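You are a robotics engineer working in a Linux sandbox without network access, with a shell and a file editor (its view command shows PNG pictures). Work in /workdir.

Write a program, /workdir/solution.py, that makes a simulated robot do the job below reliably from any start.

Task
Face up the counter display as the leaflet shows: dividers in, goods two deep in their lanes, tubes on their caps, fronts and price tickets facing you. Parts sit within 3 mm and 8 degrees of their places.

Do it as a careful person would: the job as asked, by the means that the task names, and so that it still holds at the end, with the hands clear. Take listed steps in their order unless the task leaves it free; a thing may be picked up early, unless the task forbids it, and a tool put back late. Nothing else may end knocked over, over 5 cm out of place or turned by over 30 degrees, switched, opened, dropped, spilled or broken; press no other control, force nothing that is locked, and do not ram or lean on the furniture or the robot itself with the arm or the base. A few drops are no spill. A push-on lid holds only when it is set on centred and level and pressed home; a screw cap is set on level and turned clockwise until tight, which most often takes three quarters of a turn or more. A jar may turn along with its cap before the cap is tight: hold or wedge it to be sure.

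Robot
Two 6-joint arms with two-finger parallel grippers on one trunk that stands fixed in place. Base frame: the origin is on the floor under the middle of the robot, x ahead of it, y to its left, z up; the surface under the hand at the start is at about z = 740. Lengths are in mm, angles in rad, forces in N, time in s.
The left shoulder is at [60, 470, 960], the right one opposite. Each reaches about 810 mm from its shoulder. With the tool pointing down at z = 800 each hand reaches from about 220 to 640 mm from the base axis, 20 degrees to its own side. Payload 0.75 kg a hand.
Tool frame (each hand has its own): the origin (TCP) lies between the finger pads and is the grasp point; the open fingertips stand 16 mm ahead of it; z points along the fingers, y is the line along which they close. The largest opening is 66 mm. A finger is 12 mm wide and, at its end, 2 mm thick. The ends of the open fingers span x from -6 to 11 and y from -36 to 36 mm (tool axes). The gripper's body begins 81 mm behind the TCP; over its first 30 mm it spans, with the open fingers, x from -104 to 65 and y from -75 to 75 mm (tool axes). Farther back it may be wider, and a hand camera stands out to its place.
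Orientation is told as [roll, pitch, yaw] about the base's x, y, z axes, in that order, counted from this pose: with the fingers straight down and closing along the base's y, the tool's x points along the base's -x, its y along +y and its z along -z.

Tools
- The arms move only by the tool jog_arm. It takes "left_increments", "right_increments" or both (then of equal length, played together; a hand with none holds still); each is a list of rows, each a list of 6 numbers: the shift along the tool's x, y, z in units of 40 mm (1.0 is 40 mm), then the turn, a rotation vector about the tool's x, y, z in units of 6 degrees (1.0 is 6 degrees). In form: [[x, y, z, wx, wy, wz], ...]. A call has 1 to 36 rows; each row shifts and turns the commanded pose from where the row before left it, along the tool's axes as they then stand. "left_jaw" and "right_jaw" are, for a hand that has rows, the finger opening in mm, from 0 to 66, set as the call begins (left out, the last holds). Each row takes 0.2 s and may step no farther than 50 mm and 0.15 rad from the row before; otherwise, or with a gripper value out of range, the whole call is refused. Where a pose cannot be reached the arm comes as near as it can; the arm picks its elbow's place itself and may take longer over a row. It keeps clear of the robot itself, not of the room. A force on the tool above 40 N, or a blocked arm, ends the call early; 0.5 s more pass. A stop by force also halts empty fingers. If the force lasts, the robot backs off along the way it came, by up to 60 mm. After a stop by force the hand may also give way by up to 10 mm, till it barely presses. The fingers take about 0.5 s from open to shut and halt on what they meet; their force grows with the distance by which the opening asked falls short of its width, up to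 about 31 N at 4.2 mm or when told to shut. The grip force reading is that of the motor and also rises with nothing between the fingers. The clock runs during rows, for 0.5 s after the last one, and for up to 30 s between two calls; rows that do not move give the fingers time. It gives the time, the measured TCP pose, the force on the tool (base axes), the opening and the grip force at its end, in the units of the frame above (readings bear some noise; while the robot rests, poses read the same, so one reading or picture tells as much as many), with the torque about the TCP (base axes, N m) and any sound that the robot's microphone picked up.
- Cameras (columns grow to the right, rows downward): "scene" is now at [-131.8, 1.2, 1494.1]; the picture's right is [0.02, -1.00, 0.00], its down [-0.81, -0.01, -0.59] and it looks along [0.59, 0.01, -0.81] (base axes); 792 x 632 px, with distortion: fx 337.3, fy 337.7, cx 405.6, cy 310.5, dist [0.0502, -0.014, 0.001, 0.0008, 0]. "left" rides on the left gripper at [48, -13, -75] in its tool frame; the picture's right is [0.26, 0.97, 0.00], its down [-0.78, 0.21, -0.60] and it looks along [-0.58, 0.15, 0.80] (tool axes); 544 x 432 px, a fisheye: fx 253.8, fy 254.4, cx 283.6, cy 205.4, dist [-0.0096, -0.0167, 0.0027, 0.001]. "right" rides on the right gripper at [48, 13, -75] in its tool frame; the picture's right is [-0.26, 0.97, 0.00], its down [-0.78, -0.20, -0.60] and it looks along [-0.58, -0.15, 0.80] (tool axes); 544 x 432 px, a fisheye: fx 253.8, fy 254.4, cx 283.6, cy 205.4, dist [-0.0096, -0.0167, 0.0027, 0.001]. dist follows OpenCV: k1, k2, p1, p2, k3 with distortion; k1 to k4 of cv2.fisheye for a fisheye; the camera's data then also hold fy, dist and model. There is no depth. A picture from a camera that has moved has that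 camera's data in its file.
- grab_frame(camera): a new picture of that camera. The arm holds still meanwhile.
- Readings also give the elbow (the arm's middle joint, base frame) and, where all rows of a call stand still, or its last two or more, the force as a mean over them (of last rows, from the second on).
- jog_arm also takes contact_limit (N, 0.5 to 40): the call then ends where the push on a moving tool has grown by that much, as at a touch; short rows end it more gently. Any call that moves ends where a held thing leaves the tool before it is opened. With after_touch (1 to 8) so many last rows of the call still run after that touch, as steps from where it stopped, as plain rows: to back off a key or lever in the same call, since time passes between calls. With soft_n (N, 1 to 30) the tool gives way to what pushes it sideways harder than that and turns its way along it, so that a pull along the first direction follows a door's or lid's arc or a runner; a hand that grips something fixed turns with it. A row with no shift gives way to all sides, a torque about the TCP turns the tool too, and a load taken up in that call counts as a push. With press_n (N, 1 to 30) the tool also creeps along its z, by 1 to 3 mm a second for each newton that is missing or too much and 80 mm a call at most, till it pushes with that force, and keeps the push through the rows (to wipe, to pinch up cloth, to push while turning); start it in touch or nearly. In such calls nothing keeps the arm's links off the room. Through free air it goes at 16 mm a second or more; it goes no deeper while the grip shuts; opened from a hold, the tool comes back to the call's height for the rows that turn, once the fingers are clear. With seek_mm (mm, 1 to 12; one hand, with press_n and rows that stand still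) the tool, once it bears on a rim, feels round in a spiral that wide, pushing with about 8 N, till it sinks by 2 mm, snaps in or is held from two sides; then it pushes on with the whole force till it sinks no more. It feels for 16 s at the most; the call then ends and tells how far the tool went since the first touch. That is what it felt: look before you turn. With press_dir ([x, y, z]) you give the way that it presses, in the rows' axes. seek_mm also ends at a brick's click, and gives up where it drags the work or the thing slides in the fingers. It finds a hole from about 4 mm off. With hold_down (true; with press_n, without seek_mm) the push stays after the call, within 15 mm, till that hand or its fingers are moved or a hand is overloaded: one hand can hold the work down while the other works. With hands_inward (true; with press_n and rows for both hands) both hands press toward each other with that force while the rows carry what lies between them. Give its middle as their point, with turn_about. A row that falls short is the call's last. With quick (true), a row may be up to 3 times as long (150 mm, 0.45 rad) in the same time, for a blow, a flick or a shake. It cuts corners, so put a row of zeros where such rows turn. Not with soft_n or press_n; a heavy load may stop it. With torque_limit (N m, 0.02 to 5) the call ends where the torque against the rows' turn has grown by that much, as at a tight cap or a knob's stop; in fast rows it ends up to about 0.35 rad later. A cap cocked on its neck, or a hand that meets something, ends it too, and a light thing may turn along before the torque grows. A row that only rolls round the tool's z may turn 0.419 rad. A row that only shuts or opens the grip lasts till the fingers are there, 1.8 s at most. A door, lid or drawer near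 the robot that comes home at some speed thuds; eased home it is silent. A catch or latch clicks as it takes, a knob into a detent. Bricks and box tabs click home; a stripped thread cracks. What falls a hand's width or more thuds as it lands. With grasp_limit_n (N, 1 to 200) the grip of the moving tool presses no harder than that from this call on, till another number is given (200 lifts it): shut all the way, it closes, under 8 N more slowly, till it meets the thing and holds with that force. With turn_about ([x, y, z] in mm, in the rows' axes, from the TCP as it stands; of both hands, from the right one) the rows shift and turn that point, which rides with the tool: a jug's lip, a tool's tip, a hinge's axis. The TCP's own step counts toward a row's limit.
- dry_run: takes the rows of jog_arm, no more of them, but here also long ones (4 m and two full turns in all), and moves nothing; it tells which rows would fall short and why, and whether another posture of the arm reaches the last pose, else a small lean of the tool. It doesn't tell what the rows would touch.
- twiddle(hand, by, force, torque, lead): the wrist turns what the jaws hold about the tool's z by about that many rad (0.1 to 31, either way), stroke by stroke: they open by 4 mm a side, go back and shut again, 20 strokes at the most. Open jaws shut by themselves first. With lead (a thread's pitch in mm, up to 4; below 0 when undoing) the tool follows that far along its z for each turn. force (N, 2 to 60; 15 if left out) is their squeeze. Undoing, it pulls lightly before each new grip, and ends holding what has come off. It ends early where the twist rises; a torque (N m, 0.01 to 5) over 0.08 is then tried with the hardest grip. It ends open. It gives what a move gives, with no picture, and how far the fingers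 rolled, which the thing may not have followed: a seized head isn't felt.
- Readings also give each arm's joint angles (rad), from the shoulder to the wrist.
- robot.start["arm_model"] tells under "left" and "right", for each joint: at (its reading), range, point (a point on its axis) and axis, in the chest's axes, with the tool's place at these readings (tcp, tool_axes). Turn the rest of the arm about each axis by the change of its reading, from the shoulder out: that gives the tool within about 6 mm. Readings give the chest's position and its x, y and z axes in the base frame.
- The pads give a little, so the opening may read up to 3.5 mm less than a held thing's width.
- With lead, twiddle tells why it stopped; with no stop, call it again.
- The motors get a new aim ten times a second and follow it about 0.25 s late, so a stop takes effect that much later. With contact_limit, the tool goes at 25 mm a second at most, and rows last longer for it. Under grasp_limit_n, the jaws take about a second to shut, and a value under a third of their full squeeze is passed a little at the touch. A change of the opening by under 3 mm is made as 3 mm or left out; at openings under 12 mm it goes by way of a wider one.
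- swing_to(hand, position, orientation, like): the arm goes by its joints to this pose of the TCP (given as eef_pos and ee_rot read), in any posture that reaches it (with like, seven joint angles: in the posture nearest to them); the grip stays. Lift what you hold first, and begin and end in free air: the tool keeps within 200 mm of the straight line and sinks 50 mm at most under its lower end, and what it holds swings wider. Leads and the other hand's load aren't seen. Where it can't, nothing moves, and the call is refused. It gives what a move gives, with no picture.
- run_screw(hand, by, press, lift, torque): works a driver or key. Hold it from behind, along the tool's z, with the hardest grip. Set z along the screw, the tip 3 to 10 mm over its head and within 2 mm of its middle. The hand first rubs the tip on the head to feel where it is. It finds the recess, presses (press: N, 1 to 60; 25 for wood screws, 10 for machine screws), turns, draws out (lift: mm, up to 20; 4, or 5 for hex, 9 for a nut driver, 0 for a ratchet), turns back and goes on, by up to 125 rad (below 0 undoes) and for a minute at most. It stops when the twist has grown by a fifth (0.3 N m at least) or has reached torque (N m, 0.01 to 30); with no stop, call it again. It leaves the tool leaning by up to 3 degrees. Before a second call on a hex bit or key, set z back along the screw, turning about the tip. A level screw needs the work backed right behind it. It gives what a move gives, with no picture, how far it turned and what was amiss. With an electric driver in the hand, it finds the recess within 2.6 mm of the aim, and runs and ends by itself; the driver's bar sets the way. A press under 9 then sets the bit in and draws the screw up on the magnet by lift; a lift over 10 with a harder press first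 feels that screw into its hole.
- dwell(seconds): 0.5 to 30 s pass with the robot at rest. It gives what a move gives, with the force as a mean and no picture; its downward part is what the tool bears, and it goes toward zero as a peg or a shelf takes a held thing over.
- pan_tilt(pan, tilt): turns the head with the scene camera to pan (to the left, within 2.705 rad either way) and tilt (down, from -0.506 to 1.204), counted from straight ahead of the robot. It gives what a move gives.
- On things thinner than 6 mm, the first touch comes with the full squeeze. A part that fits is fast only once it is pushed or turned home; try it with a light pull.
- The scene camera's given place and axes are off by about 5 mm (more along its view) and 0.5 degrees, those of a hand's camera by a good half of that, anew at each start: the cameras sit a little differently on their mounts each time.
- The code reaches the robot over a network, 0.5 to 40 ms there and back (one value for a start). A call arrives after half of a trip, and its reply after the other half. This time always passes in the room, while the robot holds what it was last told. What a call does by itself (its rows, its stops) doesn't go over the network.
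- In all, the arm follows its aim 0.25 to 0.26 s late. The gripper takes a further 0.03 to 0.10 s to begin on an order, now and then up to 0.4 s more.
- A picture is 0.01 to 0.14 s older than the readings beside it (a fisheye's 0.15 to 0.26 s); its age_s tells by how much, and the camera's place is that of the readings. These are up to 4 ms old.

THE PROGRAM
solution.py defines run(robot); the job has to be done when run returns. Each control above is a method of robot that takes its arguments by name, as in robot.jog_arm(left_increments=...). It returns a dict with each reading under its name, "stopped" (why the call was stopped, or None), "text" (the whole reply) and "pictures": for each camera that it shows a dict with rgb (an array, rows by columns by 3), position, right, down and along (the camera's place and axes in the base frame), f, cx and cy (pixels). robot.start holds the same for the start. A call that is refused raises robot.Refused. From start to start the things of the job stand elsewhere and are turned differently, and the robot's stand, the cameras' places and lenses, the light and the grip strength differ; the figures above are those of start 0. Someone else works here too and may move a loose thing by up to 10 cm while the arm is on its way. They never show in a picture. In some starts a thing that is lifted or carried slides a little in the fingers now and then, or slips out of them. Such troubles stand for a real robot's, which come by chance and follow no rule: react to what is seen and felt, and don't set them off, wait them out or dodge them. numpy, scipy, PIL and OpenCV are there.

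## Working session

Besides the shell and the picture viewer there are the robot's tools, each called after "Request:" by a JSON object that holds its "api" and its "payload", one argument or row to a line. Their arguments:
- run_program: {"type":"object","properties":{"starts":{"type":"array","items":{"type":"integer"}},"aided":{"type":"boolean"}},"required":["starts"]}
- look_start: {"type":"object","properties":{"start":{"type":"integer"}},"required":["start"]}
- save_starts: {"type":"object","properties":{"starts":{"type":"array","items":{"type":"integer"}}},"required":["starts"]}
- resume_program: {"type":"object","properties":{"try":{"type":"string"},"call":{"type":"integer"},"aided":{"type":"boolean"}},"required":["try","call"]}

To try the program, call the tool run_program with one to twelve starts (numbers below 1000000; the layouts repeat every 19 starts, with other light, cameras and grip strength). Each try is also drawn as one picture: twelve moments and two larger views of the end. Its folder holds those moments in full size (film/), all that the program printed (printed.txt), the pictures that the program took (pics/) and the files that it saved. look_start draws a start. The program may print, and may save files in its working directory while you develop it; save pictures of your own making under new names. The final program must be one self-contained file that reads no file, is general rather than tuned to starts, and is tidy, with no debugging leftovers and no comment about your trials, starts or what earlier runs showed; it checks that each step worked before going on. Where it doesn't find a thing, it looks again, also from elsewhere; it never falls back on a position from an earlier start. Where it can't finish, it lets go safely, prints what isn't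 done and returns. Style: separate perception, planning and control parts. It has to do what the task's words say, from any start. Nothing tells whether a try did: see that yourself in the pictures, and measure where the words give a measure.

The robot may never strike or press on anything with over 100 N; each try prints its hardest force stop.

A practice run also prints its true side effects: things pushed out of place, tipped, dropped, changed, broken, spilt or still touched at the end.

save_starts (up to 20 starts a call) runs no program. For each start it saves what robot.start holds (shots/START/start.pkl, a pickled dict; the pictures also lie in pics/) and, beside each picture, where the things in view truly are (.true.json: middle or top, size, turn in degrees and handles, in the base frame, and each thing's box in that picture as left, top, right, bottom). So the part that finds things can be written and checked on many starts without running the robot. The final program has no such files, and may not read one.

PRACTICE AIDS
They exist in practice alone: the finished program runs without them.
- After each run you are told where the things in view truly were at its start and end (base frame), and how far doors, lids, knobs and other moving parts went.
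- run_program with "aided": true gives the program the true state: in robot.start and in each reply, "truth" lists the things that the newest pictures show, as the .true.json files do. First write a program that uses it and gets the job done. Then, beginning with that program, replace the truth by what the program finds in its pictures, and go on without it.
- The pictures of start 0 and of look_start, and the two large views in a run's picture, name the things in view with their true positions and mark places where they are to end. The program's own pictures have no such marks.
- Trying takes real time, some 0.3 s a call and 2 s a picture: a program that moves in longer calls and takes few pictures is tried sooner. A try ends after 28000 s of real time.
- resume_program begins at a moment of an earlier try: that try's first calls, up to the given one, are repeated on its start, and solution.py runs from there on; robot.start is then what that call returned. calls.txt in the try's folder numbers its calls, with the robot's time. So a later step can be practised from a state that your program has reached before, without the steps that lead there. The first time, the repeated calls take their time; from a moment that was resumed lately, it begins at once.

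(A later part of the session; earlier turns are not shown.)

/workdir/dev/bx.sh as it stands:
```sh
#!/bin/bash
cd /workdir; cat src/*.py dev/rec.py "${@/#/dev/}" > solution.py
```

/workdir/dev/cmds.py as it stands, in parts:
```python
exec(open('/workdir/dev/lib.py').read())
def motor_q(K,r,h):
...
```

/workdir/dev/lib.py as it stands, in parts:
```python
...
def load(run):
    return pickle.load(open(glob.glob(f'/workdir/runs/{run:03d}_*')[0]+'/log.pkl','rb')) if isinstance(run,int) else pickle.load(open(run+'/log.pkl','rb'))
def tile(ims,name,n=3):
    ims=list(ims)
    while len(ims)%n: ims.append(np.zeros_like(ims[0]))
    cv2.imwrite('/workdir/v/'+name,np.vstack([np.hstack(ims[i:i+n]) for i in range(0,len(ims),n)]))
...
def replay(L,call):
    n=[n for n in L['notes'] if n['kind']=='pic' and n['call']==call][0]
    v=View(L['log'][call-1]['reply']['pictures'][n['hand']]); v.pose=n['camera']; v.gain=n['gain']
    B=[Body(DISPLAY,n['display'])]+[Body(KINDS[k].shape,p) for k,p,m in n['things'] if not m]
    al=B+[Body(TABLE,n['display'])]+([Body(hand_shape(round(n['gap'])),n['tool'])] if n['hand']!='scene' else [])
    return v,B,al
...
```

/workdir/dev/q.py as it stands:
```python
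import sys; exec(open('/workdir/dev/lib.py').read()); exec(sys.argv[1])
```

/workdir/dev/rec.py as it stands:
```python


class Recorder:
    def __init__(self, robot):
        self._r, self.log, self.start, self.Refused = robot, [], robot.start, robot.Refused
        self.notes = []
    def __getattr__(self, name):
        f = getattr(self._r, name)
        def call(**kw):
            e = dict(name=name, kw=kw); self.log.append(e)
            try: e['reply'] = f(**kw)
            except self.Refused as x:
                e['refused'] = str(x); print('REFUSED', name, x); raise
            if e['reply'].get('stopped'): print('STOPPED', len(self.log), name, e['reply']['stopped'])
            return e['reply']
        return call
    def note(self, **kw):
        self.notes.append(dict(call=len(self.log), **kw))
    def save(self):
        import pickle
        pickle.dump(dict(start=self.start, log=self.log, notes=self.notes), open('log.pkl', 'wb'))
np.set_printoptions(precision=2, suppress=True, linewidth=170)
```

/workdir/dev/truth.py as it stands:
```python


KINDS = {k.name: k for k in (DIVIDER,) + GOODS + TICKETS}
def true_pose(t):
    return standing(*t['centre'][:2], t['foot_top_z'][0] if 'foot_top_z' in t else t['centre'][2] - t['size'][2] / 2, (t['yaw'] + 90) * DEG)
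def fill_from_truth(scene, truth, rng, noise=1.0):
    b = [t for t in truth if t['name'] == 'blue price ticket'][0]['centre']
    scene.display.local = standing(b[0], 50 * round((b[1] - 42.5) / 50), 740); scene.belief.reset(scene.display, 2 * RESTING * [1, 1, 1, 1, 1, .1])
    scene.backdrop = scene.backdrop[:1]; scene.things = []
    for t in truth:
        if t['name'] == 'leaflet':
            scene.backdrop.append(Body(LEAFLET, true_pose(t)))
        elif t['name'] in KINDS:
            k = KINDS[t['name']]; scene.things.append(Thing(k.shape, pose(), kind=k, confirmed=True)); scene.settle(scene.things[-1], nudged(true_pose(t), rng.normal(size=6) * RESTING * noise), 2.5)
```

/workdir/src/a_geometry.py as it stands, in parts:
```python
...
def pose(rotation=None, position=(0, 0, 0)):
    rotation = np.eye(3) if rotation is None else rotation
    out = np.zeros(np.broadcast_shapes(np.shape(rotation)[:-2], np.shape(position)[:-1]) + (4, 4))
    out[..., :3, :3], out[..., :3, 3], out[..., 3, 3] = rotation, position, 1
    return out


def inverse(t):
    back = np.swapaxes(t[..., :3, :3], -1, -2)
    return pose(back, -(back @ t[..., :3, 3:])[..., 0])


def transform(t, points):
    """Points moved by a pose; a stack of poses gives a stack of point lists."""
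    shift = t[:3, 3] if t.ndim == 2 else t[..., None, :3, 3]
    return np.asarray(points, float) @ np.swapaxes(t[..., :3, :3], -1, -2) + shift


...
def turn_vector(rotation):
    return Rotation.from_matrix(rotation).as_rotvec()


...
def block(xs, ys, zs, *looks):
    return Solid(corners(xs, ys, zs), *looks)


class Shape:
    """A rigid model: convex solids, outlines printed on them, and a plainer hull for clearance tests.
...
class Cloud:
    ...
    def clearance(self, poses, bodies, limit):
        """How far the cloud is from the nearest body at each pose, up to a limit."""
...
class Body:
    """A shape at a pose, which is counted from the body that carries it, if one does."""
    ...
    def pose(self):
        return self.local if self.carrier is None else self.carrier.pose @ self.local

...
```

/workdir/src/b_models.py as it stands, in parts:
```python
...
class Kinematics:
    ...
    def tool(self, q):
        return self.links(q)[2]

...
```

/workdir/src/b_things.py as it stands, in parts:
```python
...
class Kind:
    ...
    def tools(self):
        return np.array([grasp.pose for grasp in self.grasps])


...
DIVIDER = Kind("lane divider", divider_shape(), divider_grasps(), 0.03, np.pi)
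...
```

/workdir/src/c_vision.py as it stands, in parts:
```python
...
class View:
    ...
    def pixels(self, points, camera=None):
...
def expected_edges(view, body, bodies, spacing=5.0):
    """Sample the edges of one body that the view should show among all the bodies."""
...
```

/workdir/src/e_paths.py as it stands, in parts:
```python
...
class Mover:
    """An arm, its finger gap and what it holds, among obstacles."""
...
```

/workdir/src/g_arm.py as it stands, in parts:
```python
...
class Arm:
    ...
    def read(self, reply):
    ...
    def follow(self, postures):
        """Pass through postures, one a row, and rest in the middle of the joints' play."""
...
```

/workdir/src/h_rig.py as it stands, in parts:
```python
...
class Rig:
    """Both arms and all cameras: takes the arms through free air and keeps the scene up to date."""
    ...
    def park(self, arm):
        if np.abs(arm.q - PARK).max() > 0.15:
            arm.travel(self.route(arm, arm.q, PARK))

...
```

Request:
{"api": "run_program", "payload": {
  "starts": [0,2,3],
  "aided": true
}}

```text
start 0: the program ran to its end; ended at 180 s after 95 calls; force stops 0; side effects: fu divider is still touched; picture: runs/015_start0/film.png
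truly, at the start (base frame, mm): lane divider middle [340.0, 142.0, 767.0], turned -6.0 degrees; lane divider middle [328.0, -76.0, 767.0], turned 135.0 degrees; lane divider middle [402.0, -354.0, 767.0], turned -23.0 degrees; orange tube middle [466.0, 238.0, 835.0], turned 28.0 degrees; orange tube middle [606.0, -459.0, 835.0], turned -111.0 degrees; orange price ticket middle [408.0, -178.0, 770.0], turned -90.0 degrees; navy tube middle [506.0, -303.0, 840.0], turned -92.0 degrees; navy tube middle [384.0, 434.0, 840.0], turned -134.0 degrees; blue price ticket middle [408.0, -8.0, 770.0], turned -90.0 degrees; white tube middle [346.0, 316.0, 825.0], turned -166.0 degrees; white tube middle [499.0, -456.0, 825.0], turned 97.0 degrees; white price ticket middle [408.0, 77.0, 770.0], turned -90.0 degrees; green serum box middle [591.0, -327.0, 807.0], turned -168.0 degrees; green serum box middle [612.0, 288.0, 807.0], turned 22.0 degrees; green price ticket middle [408.0, -93.0, 770.0], turned -90.0 degrees
truly, at the end (base frame, mm): lane divider middle [340.0, 142.0, 767.0], turned -6.0 degrees; lane divider middle [576.0, -131.0, 787.0], turned -90.0 degrees; lane divider middle [430.0, -182.0, 854.0], turned -16.0 degrees; orange tube middle [466.0, 238.0, 835.0], turned 28.0 degrees; orange tube middle [606.0, -459.0, 835.0], turned -111.0 degrees; orange price ticket middle [408.0, -178.0, 770.0], turned -90.0 degrees; navy tube middle [506.0, -303.0, 840.0], turned -92.0 degrees; navy tube middle [384.0, 434.0, 840.0], turned -134.0 degrees; blue price ticket middle [408.0, -8.0, 770.0], turned -90.0 degrees; white tube middle [346.0, 316.0, 825.0], turned -166.0 degrees; white tube middle [499.0, -456.0, 825.0], turned 97.0 degrees; white price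 ticket middle [408.0, 77.0, 770.0], turned -90.0 degrees; green serum box middle [591.0, -327.0, 807.0], turned -168.0 degrees; green serum box middle [612.0, 288.0, 807.0], turned 22.0 degrees; green price ticket middle [408.0, -93.0, 770.0], turned -90.0 degrees; leaflet middle [790.0, 9.0, 873.0], turned -78.0 degrees
4/0.0 [D91 *ld68] err   6.4   0.6  -0.2 yaw  -0.3 tilt 0/0.2 at 168.8 -79.7  32.9 in hand   0.2  -0.4  -0.1| -0.1  -0.1   0.1 0.4s
  #50 r d 0.4/0.1 [D92 *ld72] err   6.7   0.7  -1.0 yaw  -0.6 tilt 0/0.6 at 168.3 -79.5  19.1 in hand   0.1  -0.5   0.3| -0.3   0.2   0.3 0.3s
  #53 r d 0.6/0.2 [D92 *ld43] err   6.3  -1.1   0.9 yaw  -0.6 tilt 0/2.6 at 167.9 -81.8  20.1 0.5s
  #55 r d 0.4/0.1 [D92 *ld63] err   6.3  -1.2   0.8 yaw  -0.4 tilt 0/2.5 at 167.8 -81.9  20.0 0.5s
  PLACED: off 1.9 mm 2.6 deg
HOP #55 t=113 lane divider       [ 582. -132.] -> groove 3         ( 168  -80  180) r h 47 tilt 30 az 180 lift 30 tw 0 lean 0 cost 1.0
  #58 r d 0.3/0.1 [D90 *ld53] err   6.3  -1.2   0.7 yaw  -0.3 tilt 0/2.5 at 167.7 -81.9  19.9 0.4s
  #60 r d 0.8/0.2 [D87 *ld50] err   6.2  -1.3   0.7 yaw  -0.2 tilt 0/2.5 at 167.7 -82.0  19.8 0.5s
  #65 r d 0.6/0.2 [D93 *ld92] err   6.0   0.4   0.2 yaw  -0.5 tilt 2/1.8 at 142.7 -78.9  91.5 in hand   0.3  -0.2  -0.3|  0.1  -0.4  -0.0 0.4s
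  holds: gap 2.9 (width 3.8) grip 31.2
  #67 r d 0.2/0.2 [D92 *ld91] err   6.1  -0.0   0.7 yaw  -0.4 tilt 0/0.3 at 142.6 -81.7  99.0 in hand   0.2  -0.2  -0.2|  0.0  -0.3  -0.0 0.4s
  #69 r d 0.9/0.1 [D90 *ld82] err   5.0  -0.1  -1.4 yaw  -0.5 tilt 0/0.4 at 167.4 -82.7  40.8 in hand   0.1  -0.3  -0.0|  0.0  -0.2  -0.1 0.4s
  #74 r d 0.8/0.1 [D89 *ld74] err   6.1   0.3  -0.9 yaw  -0.4 tilt 0/0.5 at 169.6 -79.1  34.3 in hand   0.2  -0.3   0.1| -0.0  -0.3  -0.1 0.3s
  #77 r d 0.2/0.1 [D90 *ld78] err   6.1   0.4  -0.1 yaw  -0.3 tilt 0/0.5 at 168.5 -80.3  19.1 in hand   0.3  -0.3   0.2| -0.5  -0.4  -0.2 0.4s
  #80 r d 0.4/0.1 [D88 *ld57] err   5.7  -0.1   1.3 yaw   0.1 tilt 0/2.3 at 168.0 -81.9  20.5 0.4s
  #82 r d 0.1/0.1 [D89 *ld73] err   5.7  -0.1   1.1 yaw   0.1 tilt 0/2.3 at 168.0 -81.8  20.3 0.4s
  PLACED: off 1.9 mm 2.3 deg
HOP #82 t=150 lane divider       [ 406. -354.] -> groove 2         ( 168    0    0) r h 47 tilt 42 az   0 lift 30 tw 0 lean 0 cost 3.7
  #87 r d 0.7/0.2 [D99 *ld91] err   4.0   0.0   0.3 yaw  -0.4 tilt 0/0.0 at  -6.8 -304.5   0.3 0.2s
  #89 r d 0.1/0.1 [D99 *ld94] err   4.0   0.1   0.3 yaw  -0.4 tilt 0/0.0 at  -6.8 -304.5   0.3 0.2s
  #93 r d 0.2/0.1 [D90 *ld95] err   4.0  -0.3   0.6 yaw  -0.5 tilt 1/0.7 at -21.2 -336.0  65.7 in hand  -1.4  -0.2   0.6|  0.0  -0.5  -0.0 0.2s
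  holds: gap 2.9 (width 3.8) grip 31.1
REFUSED swing_to it found no way there; nothing moved
Not done: the right arm cannot go there: it found no way there; nothing moved
END calls 95 t 180 real 168 cpu 30

start 2: the program ran to its end; ended at 136 s after 73 calls; force stops 0; side effects: fu divider is still touched; picture: runs/015_start2/film.png
truly, at the start (base frame, mm): lane divider middle [436.0, 228.0, 767.0], turned -149.0 degrees; lane divider middle [401.0, -83.0, 767.0], turned -160.0 degrees; lane divider middle [307.0, -414.0, 767.0], turned 69.0 degrees; orange tube middle [488.0, 102.0, 835.0], turned -68.0 degrees; orange tube middle [423.0, -591.0, 835.0], turned 34.0 degrees; orange price ticket middle [358.0, -277.0, 770.0], turned -90.0 degrees; navy tube middle [586.0, -344.0, 840.0], turned -131.0 degrees; navy tube middle [311.0, 129.0, 840.0], turned -23.0 degrees; blue price ticket middle [358.0, -107.0, 770.0], turned -90.0 degrees; white tube middle [413.0, 346.0, 825.0], turned 69.0 degrees; white tube middle [551.0, -432.0, 825.0], turned -8.0 degrees; white price ticket middle [358.0, -22.0, 770.0], turned -90.0 degrees; green serum box middle [465.0, -403.0, 807.0], turned -104.0 degrees; green serum box middle [671.0, 195.0, 807.0], turned -48.0 degrees; green price ticket middle [358.0, -192.0, 770.0], turned -90.0 degrees
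truly, at the end (base frame, mm): lane divider middle [436.0, 228.0, 767.0], turned -149.0 degrees; lane divider middle [401.0, -83.0, 767.0], turned -160.0 degrees; lane divider middle [530.0, -230.0, 797.0], turned 91.0 degrees; orange tube middle [488.0, 102.0, 835.0], turned -68.0 degrees; orange tube middle [423.0, -591.0, 835.0], turned 34.0 degrees; orange price ticket middle [358.0, -277.0, 770.0], turned -90.0 degrees; navy tube middle [586.0, -344.0, 840.0], turned -131.0 degrees; navy tube middle [311.0, 129.0, 840.0], turned -23.0 degrees; blue price ticket middle [358.0, -107.0, 770.0], turned -90.0 degrees; white tube middle [413.0, 346.0, 825.0], turned 69.0 degrees; white tube middle [551.0, -432.0, 825.0], turned -8.0 degrees; white price ticket middle [358.0, -22.0, 770.0], turned -90.0 degrees; green serum box middle [465.0, -403.0, 807.0], turned -104.0 degrees; green serum box middle [671.0, 195.0, 807.0], turned -48.0 degrees; green price ticket middle [358.0, -192.0, 770.0], turned -90.0 degrees; leaflet middle [791.0, -167.0, 873.0], turned -77.0 degrees
  #8 l d 6.0/2.3 [D79]  0.1s
  #11 r d 8.7/4.3 [D76]  0.2s
  #11 s d 2.2/0.1 [D90]  8.3s
  #13 r d 2.6/0.5 [D80]  0.8s
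  #16 r d 1.9/0.2 [D86]  [ld JUMP 15] 1.2s
  #18 r d 0.6/0.2 [D91]  0.5s
  #21 l d 1.7/0.2 []  0.7s
  #23 l d 0.5/0.1 [D88]  [ld JUMP 11] 0.7s
  #25 l d 0.8/0.2 [D84]  0.6s
HOP #25 t=64 lane divider       [ 308. -418.] -> groove 3         ( 168  -80  180) r h 47 tilt  0 az   0 lift 30 tw 0 lean 0 cost 2.9
  #29 r d 0.6/0.2 [D93 *ld76] err   1.6  -4.5   0.1 yaw  -0.2 tilt 0/0.0 at -51.0 -264.7  -0.0 0.2s
  #31 r d 1.1/0.2 [D98 *ld70] err   1.5  -4.5   0.1 yaw  -0.2 tilt 0/0.0 at -51.0 -264.7  -0.0 0.1s
  #36 r d 0.3/0.1 [D94 *ld78] err   1.6  -4.6  -0.4 yaw  -0.5 tilt 0/0.2 at -49.8 -264.7  80.5 in hand  -1.4  -0.1  -0.5|  0.2   0.4   0.1 0.2s
  holds: gap 3.0 (width 3.8) grip 22.2
  #39 r d 2.5/0.2 [D95 *ld74] err   1.5  -4.2  -0.6 yaw  -0.0 tilt 0/0.0 at 166.2 -78.2 111.4 in hand  -1.4  -0.2  -0.5|  0.2   0.6   0.1 0.3s
  #41 r d 1.0/0.1 [D79 *ld64] err   1.4  -3.7   0.6 yaw  -0.1 tilt 0/0.1 at 167.9 -81.8  40.7 in hand  -1.5  -0.2  -0.5|  0.3   0.7   0.2 0.3s
  #50 r d 0.2/0.1 [D78 *ld57] err   1.6  -4.2   0.6 yaw  -0.0 tilt 0/0.6 at 167.0 -81.4  33.6 in hand  -1.5  -0.2  -0.5|  0.3   0.7   0.2 0.3s
  #56 r d 0.1/0.0 [D78 *ld50] err   1.8  -3.7   0.1 yaw  -0.0 tilt 1/0.1 at 169.3 -79.8  34.1 in hand  -1.6  -0.2  -0.5|  0.3   0.8   0.2 0.3s
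  #59 r d 0.1/0.0 [D79 *ld45] err   1.2  -3.0   1.4 yaw  -0.2 tilt 0/1.5 at 167.1 -78.7  20.3 in hand  -1.0   0.3  -1.3| -0.4   2.3   0.3 0.4s
  #64 r d 0.1/0.0 [D84 *ld60] err  -3.5  -1.0   5.5 yaw  -0.8 tilt 2/4.1 at 162.4 -77.1  38.5 in hand   1.5   1.5  -6.0| -2.2   6.6   1.0 [ld JUMP 7] 0.9s
  #73 r d 0.2/0.0 [D86 *ld30] err  -2.3  -0.8   5.3 yaw  -0.9 tilt 2/0.8 at 168.2 -77.3  34.2 in hand   1.5   1.5  -6.0| -2.2   6.6   1.0 0.6s
the lane divider is not where it was expected
Not done: the lane divider is not where it was expected
END calls 73 t 136 real 128 cpu 19

start 3: the program ran to its end; ended at 93 s after 44 calls; force stops 0; side effects: fu divider is still touched; picture: runs/015_start3/film.png
truly, at the start (base frame, mm): lane divider middle [300.0, 331.0, 767.0], turned 133.0 degrees; lane divider middle [398.0, 132.0, 767.0], turned 0.0 degrees; lane divider middle [327.0, -159.0, 767.0], turned 15.0 degrees; orange tube middle [289.0, 432.0, 835.0], turned -45.0 degrees; orange tube middle [661.0, -116.0, 835.0], turned 108.0 degrees; orange price ticket middle [358.0, -27.0, 770.0], turned -90.0 degrees; navy tube middle [546.0, -304.0, 840.0], turned 123.0 degrees; navy tube middle [402.0, 321.0, 840.0], turned -87.0 degrees; blue price ticket middle [358.0, 143.0, 770.0], turned -90.0 degrees; white tube middle [637.0, 301.0, 825.0], turned 97.0 degrees; white tube middle [366.0, -420.0, 825.0], turned -25.0 degrees; white price ticket middle [358.0, 228.0, 770.0], turned -90.0 degrees; green serum box middle [426.0, -256.0, 807.0], turned -117.0 degrees; green serum box middle [451.0, 503.0, 807.0], turned -103.0 degrees; green price ticket middle [358.0, 58.0, 770.0], turned -90.0 degrees
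truly, at the end (base frame, mm): lane divider middle [530.0, 182.0, 797.0], turned 90.0 degrees; lane divider middle [398.0, 132.0, 767.0], turned 0.0 degrees; lane divider middle [327.0, -159.0, 767.0], turned 15.0 degrees; orange tube middle [289.0, 432.0, 835.0], turned -45.0 degrees; orange tube middle [661.0, -116.0, 835.0], turned 108.0 degrees; orange price ticket middle [358.0, -27.0, 770.0], turned -90.0 degrees; navy tube middle [546.0, -304.0, 840.0], turned 123.0 degrees; navy tube middle [402.0, 321.0, 840.0], turned -87.0 degrees; blue price ticket middle [358.0, 143.0, 770.0], turned -90.0 degrees; white tube middle [637.0, 301.0, 825.0], turned 97.0 degrees; white tube middle [366.0, -420.0, 825.0], turned -25.0 degrees; white price ticket middle [358.0, 228.0, 770.0], turned -90.0 degrees; green serum box middle [426.0, -256.0, 807.0], turned -117.0 degrees; green serum box middle [451.0, 503.0, 807.0], turned -103.0 degrees; green price ticket middle [358.0, 58.0, 770.0], turned -90.0 degrees; leaflet middle [821.0, 120.0, 873.0], turned -87.0 degrees
  #8 l d 8.8/2.3 [D88]  0.2s
  #11 r d 6.6/3.6 [D71]  0.1s
  #11 s d 2.8/0.2 [D94]  8.9s
  #13 r d 2.0/0.4 [D78 wt48]  1.1s
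  #15 r d 1.3/0.4 []  0.4s
  #18 l d 1.2/0.6 [D91]  1.1s
  #20 l d 1.1/0.2 [D90]  0.7s
HOP #20 t=50 lane divider       [303. 327.] -> groove 1         ( 168   80    0) l h 47 tilt  0 az 180 lift 30 tw 0 lean 0 cost 3.0
  #23 l d 0.3/0.1 [D94 *ld81] err   2.9  -4.0   0.5 yaw   0.1 tilt 0/0.0 at -57.6 230.8   0.1 0.3s
  #25 l d 0.2/0.1 [D99 *ld75] err   2.8  -4.0   0.5 yaw   0.2 tilt 0/0.0 at -57.7 230.8   0.2 0.2s
  #30 l d 0.2/0.1 [D88 *ld83] err   1.9  -4.2   0.4 yaw  -0.0 tilt 1/0.5 at -58.3 230.3  81.0 in hand  -0.5   0.0  -0.2|  0.1   0.2  -0.0 0.4s
  holds: gap 2.8 (width 3.8) grip 32.7
  #33 l d 2.1/0.3 [D90 *ld78] err   2.9  -3.9   0.9 yaw   0.2 tilt 1/0.6 at 170.6  79.0 113.0 in hand  -0.5   0.0  -0.3|  0.0   0.3  -0.1 0.3s
  #35 l d 0.5/0.1 [D84 *ld65] err   1.4  -7.5   8.1 yaw   0.5 tilt 1/5.7 at 162.9  76.7  43.4 in hand  -0.5  -2.1  -1.5|  1.9   5.6  -0.3 0.5s
  #44 l d 0.2/0.1 [D89 *ld23] err   2.0  -6.7   8.1 yaw   0.1 tilt 2/0.8 at 170.7  78.3  37.4 in hand  -0.5  -2.1  -1.5|  1.9   5.6  -0.3 0.4s
the lane divider is not where it was expected
Not done: the lane divider is not where it was expected
END calls 44 t 93 real 89 cpu 18
```

```bash
cd /workdir/dev && ls -la ../runs/015_start3 | head -12; python q.py "
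pics('/workdir/runs/015_start3',[33,35,44],n=2,scale=1.4)
L=load('/workdir/runs/015_start3')
for c in (30,33,35,44): print(c,[t for t in L['log'][c-1]['reply']['truth'] if 'div' in t['name']])
calls('/workdir/runs/015_start3',28,44)"
```

```text
total 13936
drwxr-xr-x  4 agent agent     4096 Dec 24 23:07 .
drwxr-xr-x 27 agent agent     4096 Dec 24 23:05 ..
-rw-r--r--  1 agent agent      822 Jan  1  1970 calls.txt
drwxr-xr-x  2 agent agent     4096 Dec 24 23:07 film
-rw-r--r--  1 agent agent  1023363 Jan  1  1970 film.png
-rw-r--r--  1 agent agent 13102499 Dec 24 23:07 log.pkl
drwxr-xr-x  2 agent agent     4096 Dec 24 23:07 pics
-rw-r--r--  1 agent agent     1287 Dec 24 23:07 printed.txt
-rw-r--r--  1 agent agent   114705 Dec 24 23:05 solution.py
30 [{'name': 'lane divider', 'centre': [300.0, 331.0, 848.0], 'size': [16.0, 110.0, 55.0], 'yaw': 133.0, 'tilt': 1, 'foot_top_z': [820.0, 876.0]}, {'name': 'lane divider', 'centre': [398.0, 132.0, 767.0], 'size': [16.0, 110.0, 55.0], 'yaw': 0.0, 'tilt': 0, 'foot_top_z': [740.0, 795.0]}, {'name': 'lane divider', 'centre': [327.0, -159.0, 767.0], 'size': [16.0, 110.0, 55.0], 'yaw': 15.0, 'tilt': 0, 'foot_top_z': [740.0, 795.0]}]
33 [{'name': 'lane divider', 'centre': [528.0, 180.0, 880.0], 'size': [16.0, 110.0, 55.0], 'yaw': 90.0, 'tilt': 1, 'foot_top_z': [852.0, 909.0]}, {'name': 'lane divider', 'centre': [398.0, 132.0, 767.0], 'size': [16.0, 110.0, 55.0], 'yaw': 0.0, 'tilt': 0, 'foot_top_z': [740.0, 795.0]}, {'name': 'lane divider', 'centre': [327.0, -159.0, 767.0], 'size': [16.0, 110.0, 55.0], 'yaw': 15.0, 'tilt': 0, 'foot_top_z': [740.0, 795.0]}]
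35 [{'name': 'lane divider', 'centre': [525.0, 182.0, 803.0], 'size': [16.0, 110.0, 55.0], 'yaw': 90.0, 'tilt': 1, 'foot_top_z': [774.0, 832.0]}, {'name': 'lane divider', 'centre': [398.0, 132.0, 767.0], 'size': [16.0, 110.0, 55.0], 'yaw': 0.0, 'tilt': 0, 'foot_top_z': [740.0, 795.0]}, {'name': 'lane divider', 'centre': [327.0, -159.0, 767.0], 'size': [16.0, 110.0, 55.0], 'yaw': 15.0, 'tilt': 0, 'foot_top_z': [740.0, 795.0]}]
44 [{'name': 'lane divider', 'centre': [530.0, 182.0, 797.0], 'size': [16.0, 110.0, 55.0], 'yaw': 90.0, 'tilt': 2, 'foot_top_z': [770.0, 825.0]}, {'name': 'lane divider', 'centre': [398.0, 132.0, 767.0], 'size': [16.0, 110.0, 55.0], 'yaw': 0.0, 'tilt': 0, 'foot_top_z': [740.0, 795.0]}, {'name': 'lane divider', 'centre': [327.0, -159.0, 767.0], 'size': [16.0, 110.0, 55.0], 'yaw': 15.0, 'tilt': 0, 'foot_top_z': [740.0, 795.0]}]
28 jog_a l 4 0.0 pos  301.3  330.0  786.8 rot    0.1   -1.4   41.4 F   -1.2    0.6    0.7 gap 2.8 33.0  
29 jog_a l 14  pos  301.2  330.9  866.9 rot    0.0   -1.7   41.8 F    1.1   -1.6   -1.6 gap 2.8 32.7  
30 pic
31 jog_a l 10  pos  309.4  265.2 1052.0 rot   -1.0   -8.4   28.5 F    0.9    0.3   -0.7 gap 2.8 33.0  
32 jog_a l 13  pos  528.6  179.0  899.1 rot    1.6   -2.0    0.0 F   -6.8    3.8   -1.6 gap 2.8 33.1  
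33 pic
34 jog_a l 12  pos  525.8  180.4  827.8 rot    1.9   -1.4   -0.2 F    1.9   -1.4   -0.7 gap 2.8 33.0  
35 pic
36 jog_a l 3  pos  528.8  180.7  822.8 rot    2.6   -3.6   -1.2 F   -5.3    3.3   -0.4 gap 2.8 32.9  
37 jog_a l 3  pos  529.6  180.4  822.4 rot    2.8   -4.6   -1.2 F   -0.9    0.4    2.2 gap 2.8 33.9  
38 jog_a l 3  pos  529.9  180.1  822.5 rot    3.4   -5.3   -0.8 F   -1.3   -0.8    5.6 gap 2.8 33.2  
39 jog_a l 3  pos  529.9  179.9  822.4 rot    3.5   -5.6   -0.9 F   -0.7   -0.1    6.8 gap 2.8 33.3  
40 jog_a l 3  pos  529.8  180.2  822.5 rot    3.3   -6.0   -1.0 F   -6.3    2.4    5.1 gap 2.8 32.9  
41 jog_a l 3  pos  529.8  180.2  822.4 rot    3.2   -6.3   -0.8 F   -4.7    1.8    9.2 gap 2.8 33.1  
42 jog_a l 3  pos  529.9  180.2  822.4 rot    3.3   -6.2   -0.9 F   -9.8    4.6    9.0 gap 2.8 32.6  
43 jog_a l 3  pos  530.0  180.2  822.4 rot    3.4   -6.1   -0.9 F   -7.8    3.8   11.7 gap 2.8 32.6  
44 pic
```

View /workdir/v/a.png

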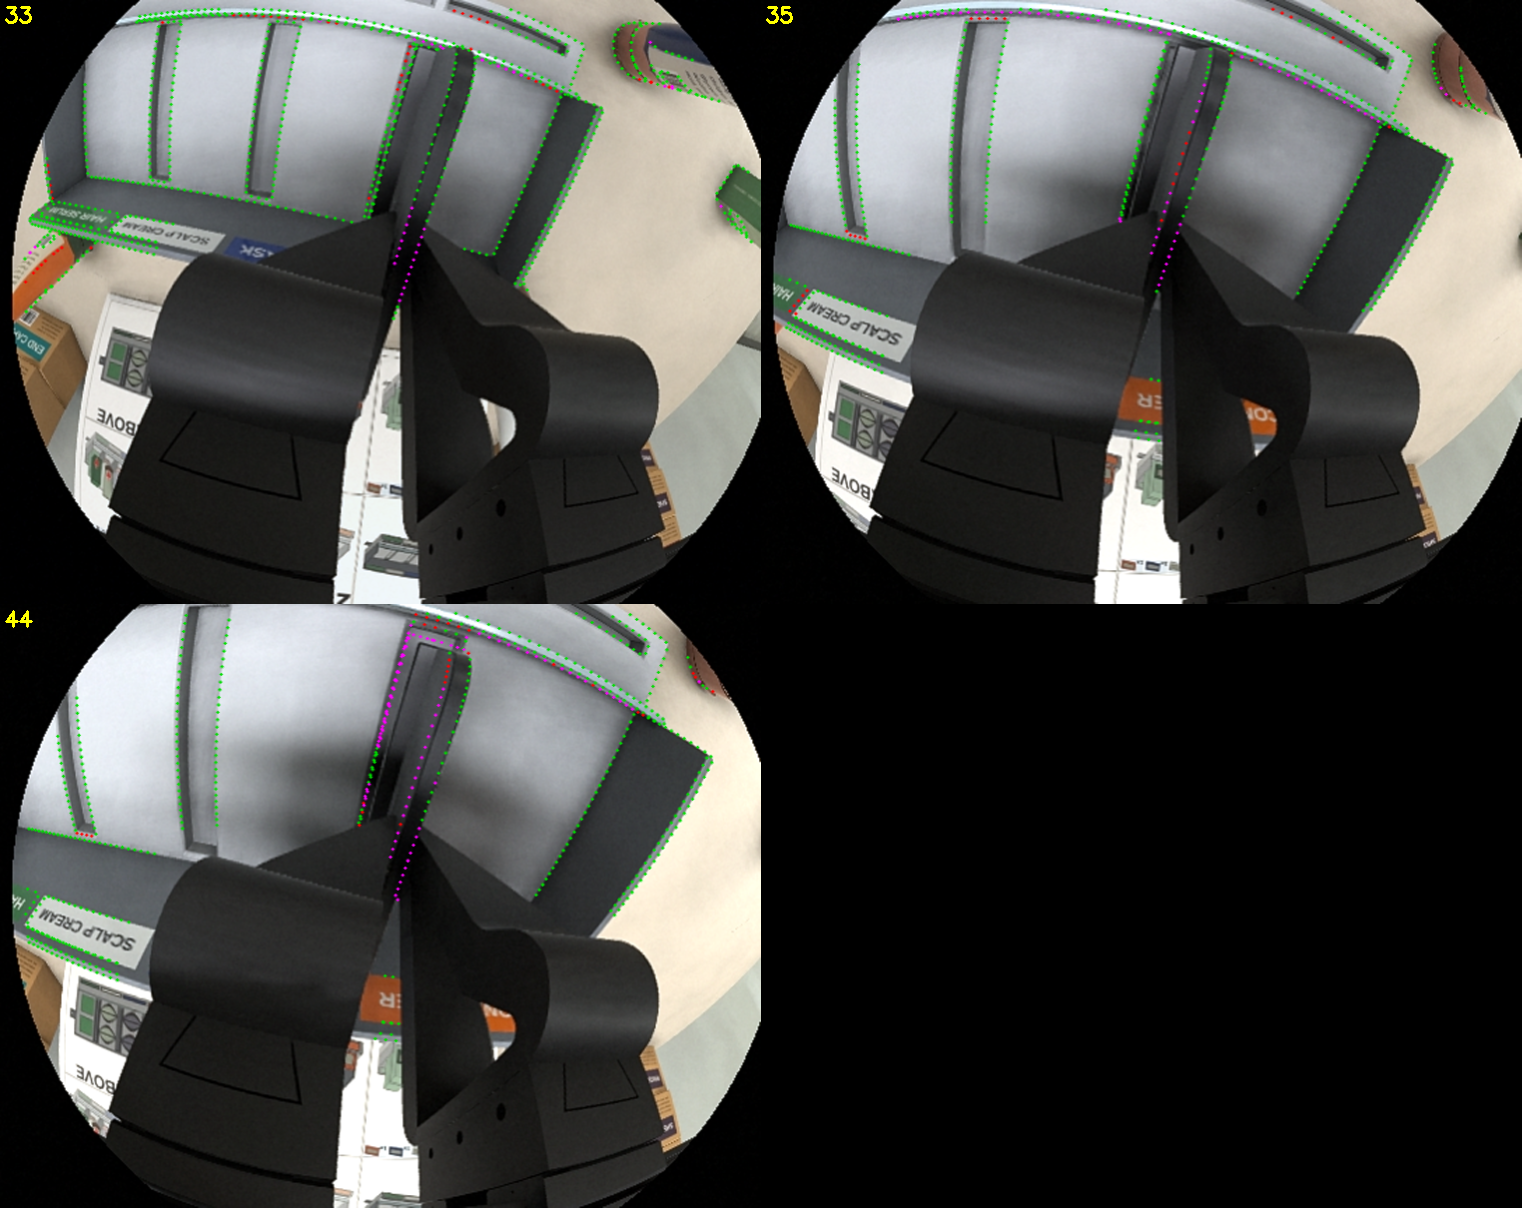

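```bash
cd /workdir/dev && cat > /tmp/p.py <<'E'
exec(open('/workdir/dev/lib.py').read())
ims=[]
for run,cs in (('015_start0',(50,53,55)),('015_start2',(41,59)),('015_start3',(35,))):
    L=load('/workdir/runs/'+run)
    for c in cs:
        v,B,al=replay(L,c); d=min([b for b in B if b.shape is DIVIDER.shape],key=lambda b:np.linalg.norm(b.centre-v.pose[:3,3]))
        p=v.pixels(transform(d.pose,[(-55,0,30),(55,0,30)])); p=p[np.argmin(p[:,1])]; x0=int(np.clip(p[0]-70,0,544-140)); y0=int(np.clip(p[1]-30,0,432-190))
        im=np.clip(255*(np.clip(v.rgb*v.gain,0,255)/255)**.7,0,255).astype(np.uint8)[y0:y0+190,x0:x0+140,::-1]; im=cv2.resize(im,None,fx=3.2,fy=3.2,interpolation=cv2.INTER_CUBIC)
        e=expected_edges(v,d,al)
        for q in e.pixels: cv2.circle(im,tuple(np.rint((q-[x0,y0]+.5)*3.2).astype(int)),1,(0,255,255),-1)
        cv2.putText(im,run[-1]+':'+str(c),(4,22),0,.7,(0,0,255),2); ims.append(im)
tile(ims,'a.png',3)
E
python /tmp/p.py
```

```text
(no output)
```

View /workdir/v/a.png

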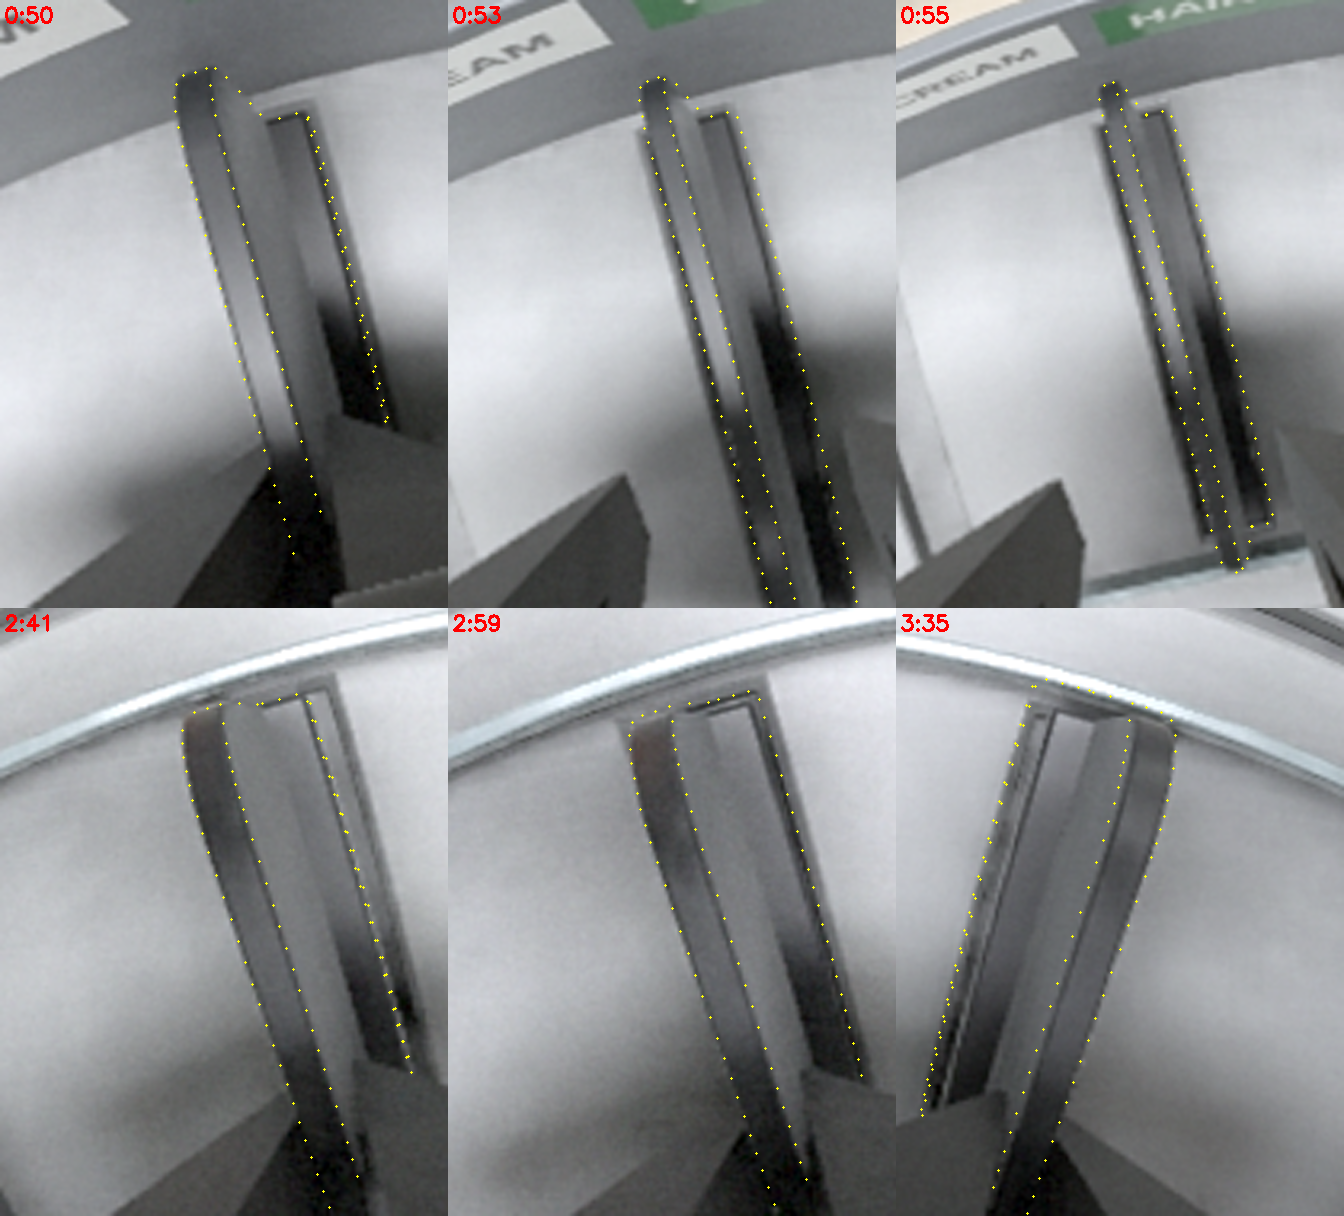

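```bash
cd /workdir/dev && python q.py "
L=load('/workdir/runs/015_start0')
for e in L['log'][88:]:
    if e['name']!='grab_frame': print(e['name'],e['kw'] if e['name']=='swing_to' else '',e.get('reply',{}).get('right_joint angles'),e.get('refused'))
K=Kinematics('right'); a=np.delete(L['log'][-2]['reply']['right_joint angles'],2); b=np.delete(L['log'][-1]['kw']['like'],2)
for q in np.linspace(a,b,6): print(q,K.tool(q)[:3,3],K.links(q)[1])
print(L['start']['arm_model']['right'])
for r in ('015_start0','015_start2','015_start3'):
    L=load('/workdir/runs/'+r); t=0
    for e in L['log']:
        if 't' in e.get('reply',{}):
            if e['name']=='swing_to': print(r,'swing %.1f s'%(e['reply']['t']-t),end='; ')
            t=e['reply']['t']
"; cat ../runs/015_start0/calls.txt | head -70 | tr '\n' ';'
```

```text
jog_arm  [-0.005, 0.403, 0.0, 2.34, 1.449, 0.672, 0.607] None
jog_arm  [-0.005, 0.403, 0.0, 2.342, 1.461, 0.668, 0.604] None
jog_arm  [-0.119, 0.152, 0.0, 2.388, 1.148, 0.77, 0.888] None
jog_arm  [0.534, 0.272, 0.0, 2.068, 1.108, 0.393, 1.333] None
swing_to {'hand': 'right', 'position': [553.8612417412443, -104.5391100767054, 933.5930582683335], 'like': [0.7170820854683753, 0.491767529176114, 0.0, 1.6260313007803713, 1.70908696106306, -0.2508730418803289, 1.3228309995655485], 'orientation': [0.39497479961834614, 0.9550811914624973, -2.2472410422620133]} None it found no way there; nothing moved
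[0.53 0.27 2.07 1.11 0.39 1.33] [ 423.45 -175.59  871.3 ] [ 364.64 -289.87 1024.15]
[0.57 0.32 1.98 1.23 0.26 1.33] [ 460.58 -154.52  886.67] [ 375.44 -267.54 1027.58]
[0.61 0.36 1.89 1.35 0.14 1.33] [ 492.63 -137.38  901.81] [ 384.39 -244.61 1030.9 ]
[0.64 0.4  1.8  1.47 0.01 1.33] [ 519.08 -123.79  915.38] [ 391.44 -221.24 1034.09]
[ 0.68  0.45  1.71  1.59 -0.12  1.32] [ 539.57 -113.11  926.26] [ 396.56 -197.58 1037.14]
[ 0.72  0.49  1.63  1.71 -0.25  1.32] [ 553.86 -104.54  933.59] [ 399.74 -173.78 1040.05]
{'at': [0.91333, 0.33353, 0.0, 1.15925, -0.00035, 1.66208, 0.91193], 'range': [[-3.05433, 3.05433], [-1.81514, 1.22173], [0.0, 0.0], [0.03491, 3.10669], [-3.05433, 3.05433], [-1.8326, 2.19911], [-3.05433, 3.05433]], 'point': [[60.0, -470.0, -48.1], [60.0, -470.0, 0.0], [60.0, -470.0, 0.0], [154.4, -347.7, 264.0], [276.3, -189.9, 279.6], [337.2, -111.0, 287.4], [336.4, -112.1, 182.6]], 'axis': [[0.0, 0.0, 1.0], [-0.7915, 0.6111, 0.0], [0.0, 0.0, 0.0], [-0.7915, 0.6111, 0.0], [0.6093, 0.7891, 0.078], [-0.7915, 0.6111, -0.0004], [-0.0078, -0.0107, -0.9999]], 'slides': [False, False, False, False, False, False, False], 'tcp': [335.7, -113.1, 87.6], 'tool_axes': [[-1.0, -0.0005, 0.007], [-0.0005, 0.9999, -0.0107], [-0.007, -0.0107, -0.9999]]}
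015_start0 swing 0.8 s; 015_start0 swing 0.7 s; 015_start2 swing 0.8 s; 015_start2 swing 0.8 s; 015_start3 swing 0.8 s; 015_start3 swing 0.8 s; 1 0.8 s swing_to;2 5.4 s jog_arm;3 6.1 s swing_to;4 10.8 s jog_arm;5 11.9 s pan_tilt;6 11.9 s grab_frame;7 17.2 s jog_arm;8 17.3 s grab_frame;9 22.3 s jog_arm;10 26.7 s jog_arm;11 26.7 s grab_frame;12 35.6 s jog_arm;13 35.6 s grab_frame;14 39.8 s jog_arm;15 39.8 s grab_frame;16 44.0 s jog_arm;17 44.0 s grab_frame;18 47.0 s jog_arm;19 50.6 s jog_arm;20 50.6 s grab_frame;21 53.1 s jog_arm;22 53.1 s grab_frame;23 56.2 s jog_arm;24 56.2 s grab_frame;25 59.2 s jog_arm;26 59.3 s grab_frame;27 63.7 s jog_arm;28 63.8 s grab_frame;29 67.8 s jog_arm;30 67.8 s grab_frame;31 71.8 s jog_arm;32 77.5 s jog_arm;33 77.5 s grab_frame;34 80.5 s jog_arm;35 80.5 s grab_frame;36 83.0 s jog_arm;37 84.5 s jog_arm;38 87.9 s jog_arm;39 87.9 s grab_frame;40 91.8 s jog_arm;41 95.8 s jog_arm;42 95.8 s grab_frame;43 99.5 s jog_arm;44 99.5 s grab_frame;45 100.9 s jog_arm;46 102.1 s jog_arm;47 102.1 s grab_frame;48 104.0 s jog_arm;49 105.9 s jog_arm;50 105.9 s grab_frame;51 107.8 s jog_arm;52 110.1 s jog_arm;53 110.1 s grab_frame;54 112.9 s jog_arm;55 112.9 s grab_frame;56 115.0 s jog_arm;57 116.9 s jog_arm;58 116.9 s grab_frame;59 119.8 s jog_arm;60 119.8 s grab_frame;61 122.5 s jog_arm;62 123.6 s jog_arm;63 125.1 s jog_arm;64 128.6 s jog_arm;65 128.6 s grab_frame;66 130.6 s jog_arm;67 130.6 s grab_frame;68 134.1 s jog_arm;69 134.1 s grab_frame;70 135.6 s jog_arm;
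```

```bash
cd /workdir && cat > dev/e11.py <<'E'


def run(robot):
    robot = Recorder(robot)
    try:
        rig = Rig(robot); rng = np.random.default_rng(int(robot.start['left_eef_pos'][0] * 10))
        for a in rig.arms.values(): rig.park(a)
        arm = rig.arms['right']; m = Mover(arm.model, [Body(Shape([block((200, 1200), (-900, 900), (0, 1000))]), pose())])
        for k in range(16):
            while True:
                b = rng.uniform([-.6, -.6, 1.0, -2.4, .3, -2.4], [.5, .4, 2.2, 2.4, 1.0, 2.4]); b[4] *= -np.sign(arm.q[4])
                if np.abs(b - arm.q)[[3, 5]].max() < 2.5 and m.clearance(np.linspace(arm.q, b, 20)).min() >= 30: break
            start = arm.q; way = np.linspace(start, b, 20); tools = arm.model.tool(way); steps = inverse(tools[:-1]) @ tools[1:]
            count = 2 + int(max(np.linalg.norm(steps[:, :3, 3], axis=1).sum() / 35, np.linalg.norm(turn_vector(steps[:, :3, :3]), axis=1).sum() / 0.11, np.abs(b - start).max() / 0.15))
            part = np.arange(1, count + 1) / count; t0 = robot.log[-1]['reply']['t']
            try: arm.follow(start + (part - np.sin(2 * np.pi * part) / 20)[:, None] * (b - start))
            except Trouble as e: print(e)
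            print(k, count, 'way', b - start, 'miss', arm.q - b, 'dt %.1f/%.1f' % (robot.log[-1]['reply']['t'] - t0, .2 * (count + 3) + .5))
            if np.abs(arm.q - b).max() > .1: arm.aim = None
    except Trouble as e: print('TROUBLE', e)
    finally: robot.save()
E
dev/bx.sh e11.py
```

```text
(no output)
```

Request:
{"api": "run_program", "payload": {
  "starts": [0],
  "aided": true
}}

```text
start 0: the program ran to its end; ended at 94 s after 22 calls; force stops 0; side effects: none; picture: runs/016_start0/film.png
truly, at the start (base frame, mm): lane divider middle [340.0, 142.0, 767.0], turned -6.0 degrees; lane divider middle [328.0, -76.0, 767.0], turned 135.0 degrees; lane divider middle [402.0, -354.0, 767.0], turned -23.0 degrees; orange tube middle [466.0, 238.0, 835.0], turned 28.0 degrees; orange tube middle [606.0, -459.0, 835.0], turned -111.0 degrees; orange price ticket middle [408.0, -178.0, 770.0], turned -90.0 degrees; navy tube middle [506.0, -303.0, 840.0], turned -92.0 degrees; navy tube middle [384.0, 434.0, 840.0], turned -134.0 degrees; blue price ticket middle [408.0, -8.0, 770.0], turned -90.0 degrees; white tube middle [346.0, 316.0, 825.0], turned -166.0 degrees; white tube middle [499.0, -456.0, 825.0], turned 97.0 degrees; white price ticket middle [408.0, 77.0, 770.0], turned -90.0 degrees; green serum box middle [591.0, -327.0, 807.0], turned -168.0 degrees; green serum box middle [612.0, 288.0, 807.0], turned 22.0 degrees; green price ticket middle [408.0, -93.0, 770.0], turned -90.0 degrees
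truly, at the end (base frame, mm): lane divider middle [340.0, 142.0, 767.0], turned -6.0 degrees; lane divider middle [328.0, -76.0, 767.0], turned 135.0 degrees; lane divider middle [402.0, -354.0, 767.0], turned -23.0 degrees; orange tube middle [466.0, 238.0, 835.0], turned 28.0 degrees; orange tube middle [606.0, -459.0, 835.0], turned -111.0 degrees; orange price ticket middle [408.0, -178.0, 770.0], turned -90.0 degrees; navy tube middle [506.0, -303.0, 840.0], turned -92.0 degrees; navy tube middle [384.0, 434.0, 840.0], turned -134.0 degrees; blue price ticket middle [408.0, -8.0, 770.0], turned -90.0 degrees; white tube middle [346.0, 316.0, 825.0], turned -166.0 degrees; white tube middle [499.0, -456.0, 825.0], turned 97.0 degrees; white price ticket middle [408.0, 77.0, 770.0], turned -90.0 degrees; green serum box middle [591.0, -327.0, 807.0], turned -168.0 degrees; green serum box middle [612.0, 288.0, 807.0], turned 22.0 degrees; green price ticket middle [408.0, -93.0, 770.0], turned -90.0 degrees
0 21 way [ 0.93  0.48  0.07  0.18 -2.23  1.41] miss [0. 0. 0. 0. 0. 0.] dt 5.4/5.3
1 18 way [ 0.06 -0.47 -0.52  1.05  1.63 -2.11] miss [-0.01  0.    0.    0.01  0.01 -0.01] dt 5.0/4.7
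2 21 way [-0.25  0.6   0.33 -2.09 -1.28  0.26] miss [-0.    0.    0.   -0.02  0.    0.02] dt 5.4/5.3
3 12 way [-0.14 -0.39 -0.2   0.48  1.09 -1.27] miss [-0.    0.    0.01  0.01 -0.   -0.01] dt 3.5/3.5
4 14 way [ 0.27  0.47  0.11  1.3  -1.35 -0.27] miss [ 0.    0.   -0.01  0.01  0.   -0.02] dt 4.1/3.9
5 18 way [-0.01  0.03 -0.6  -0.48  1.52  1.85] miss [ 0.   -0.   -0.   -0.01  0.    0.01] dt 4.8/4.7
6 22 way [-0.26 -0.55  0.06  1.24 -1.84 -0.92] miss [-0.  0. -0.  0.  0. -0.] dt 5.7/5.5
7 18 way [-0.13  0.16  0.99  0.41  1.67 -1.09] miss [ 0.  0.  0.  0.  0. -0.] dt 4.8/4.7
8 14 way [ 0.53  0.06 -0.52 -1.56 -1.07  1.87] miss [ 0.   -0.   -0.    0.02  0.01 -0.02] dt 4.0/3.9
9 27 way [-0.28  0.47 -0.31 -1.61  0.97 -0.91] miss [ 0.  0.  0. -0.  0. -0.] dt 6.6/6.5
10 19 way [-0.22  0.04  0.08  2.08 -1.55 -1.13] miss [ 0.    0.01 -0.   -0.   -0.   -0.  ] dt 5.0/4.9
11 16 way [ 0.27 -0.73  0.75 -0.93  1.33  1.04] miss [ 0.    0.01 -0.   -0.01 -0.01  0.01] dt 4.4/4.3
12 30 way [-0.61  0.64 -0.71  0.58 -0.91  2.21] miss [-0.   -0.01  0.01 -0.   -0.    0.  ] dt 7.2/7.1
13 20 way [ 0.87 -0.61  0.72  0.44  0.92 -0.17] miss [ 0.    0.01 -0.01 -0.01 -0.    0.02] dt 5.1/5.1
14 25 way [-0.46  0.18 -0.9  -2.5  -1.43  0.96] miss [ 0.32 -0.13  0.64  2.01  1.01 -0.92] dt 2.6/6.1
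15 34 way [-0.29  0.21 -0.65 -1.06 -0.96 -2.2 ] miss [-0.    0.01 -0.01 -0.    0.    0.  ] dt 9.3/7.9
```

```bash
cd /workdir/dev && python q.py "
L=load('/workdir/runs/016_start0')
for e in L['log'][-5:]:
    r=e['reply']; print(e['name'],len(e['kw'].get('right_increments',[])),r['right_joint angles'],r['stopped']); print('   ',[l for l in r['text'].split('\n') if not l.startswith(('left','right_','chest','head','t:'))][:4])
"
```

```text
jog_arm 23 [0.433, -0.375, 0.0, 2.149, 1.1, 0.431, 0.759] None
    ["right joints allow a turn about the tool's z of: [2.269, -3.84]"]
jog_arm 28 [0.293, -0.321, 0.0, 1.89, 0.609, 0.012, 0.805] None
    ["right hand out of reach, approached as far as the arm can: row 10 (row 10: the arm can't take that pose from this posture; short by 19.0 mm and 0.07 rad)", "right joints allow a turn about the tool's z of: [4.014, -5.061]"]
swing_to 0 [0.293, -0.321, 0.0, 1.888, 0.602, 0.01, 0.81] None
    []
jog_arm 36 [0.0, -0.099, 0.0, 1.232, -0.454, -0.944, -1.391] None
    ["right joints allow a turn about the tool's z of: [4.363, -1.571]"]
jog_arm 1 [0.0, -0.099, 0.0, 1.232, -0.456, -0.942, -1.393] None
    ["right joints allow a turn about the tool's z of: [4.363, -1.571]"]
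```

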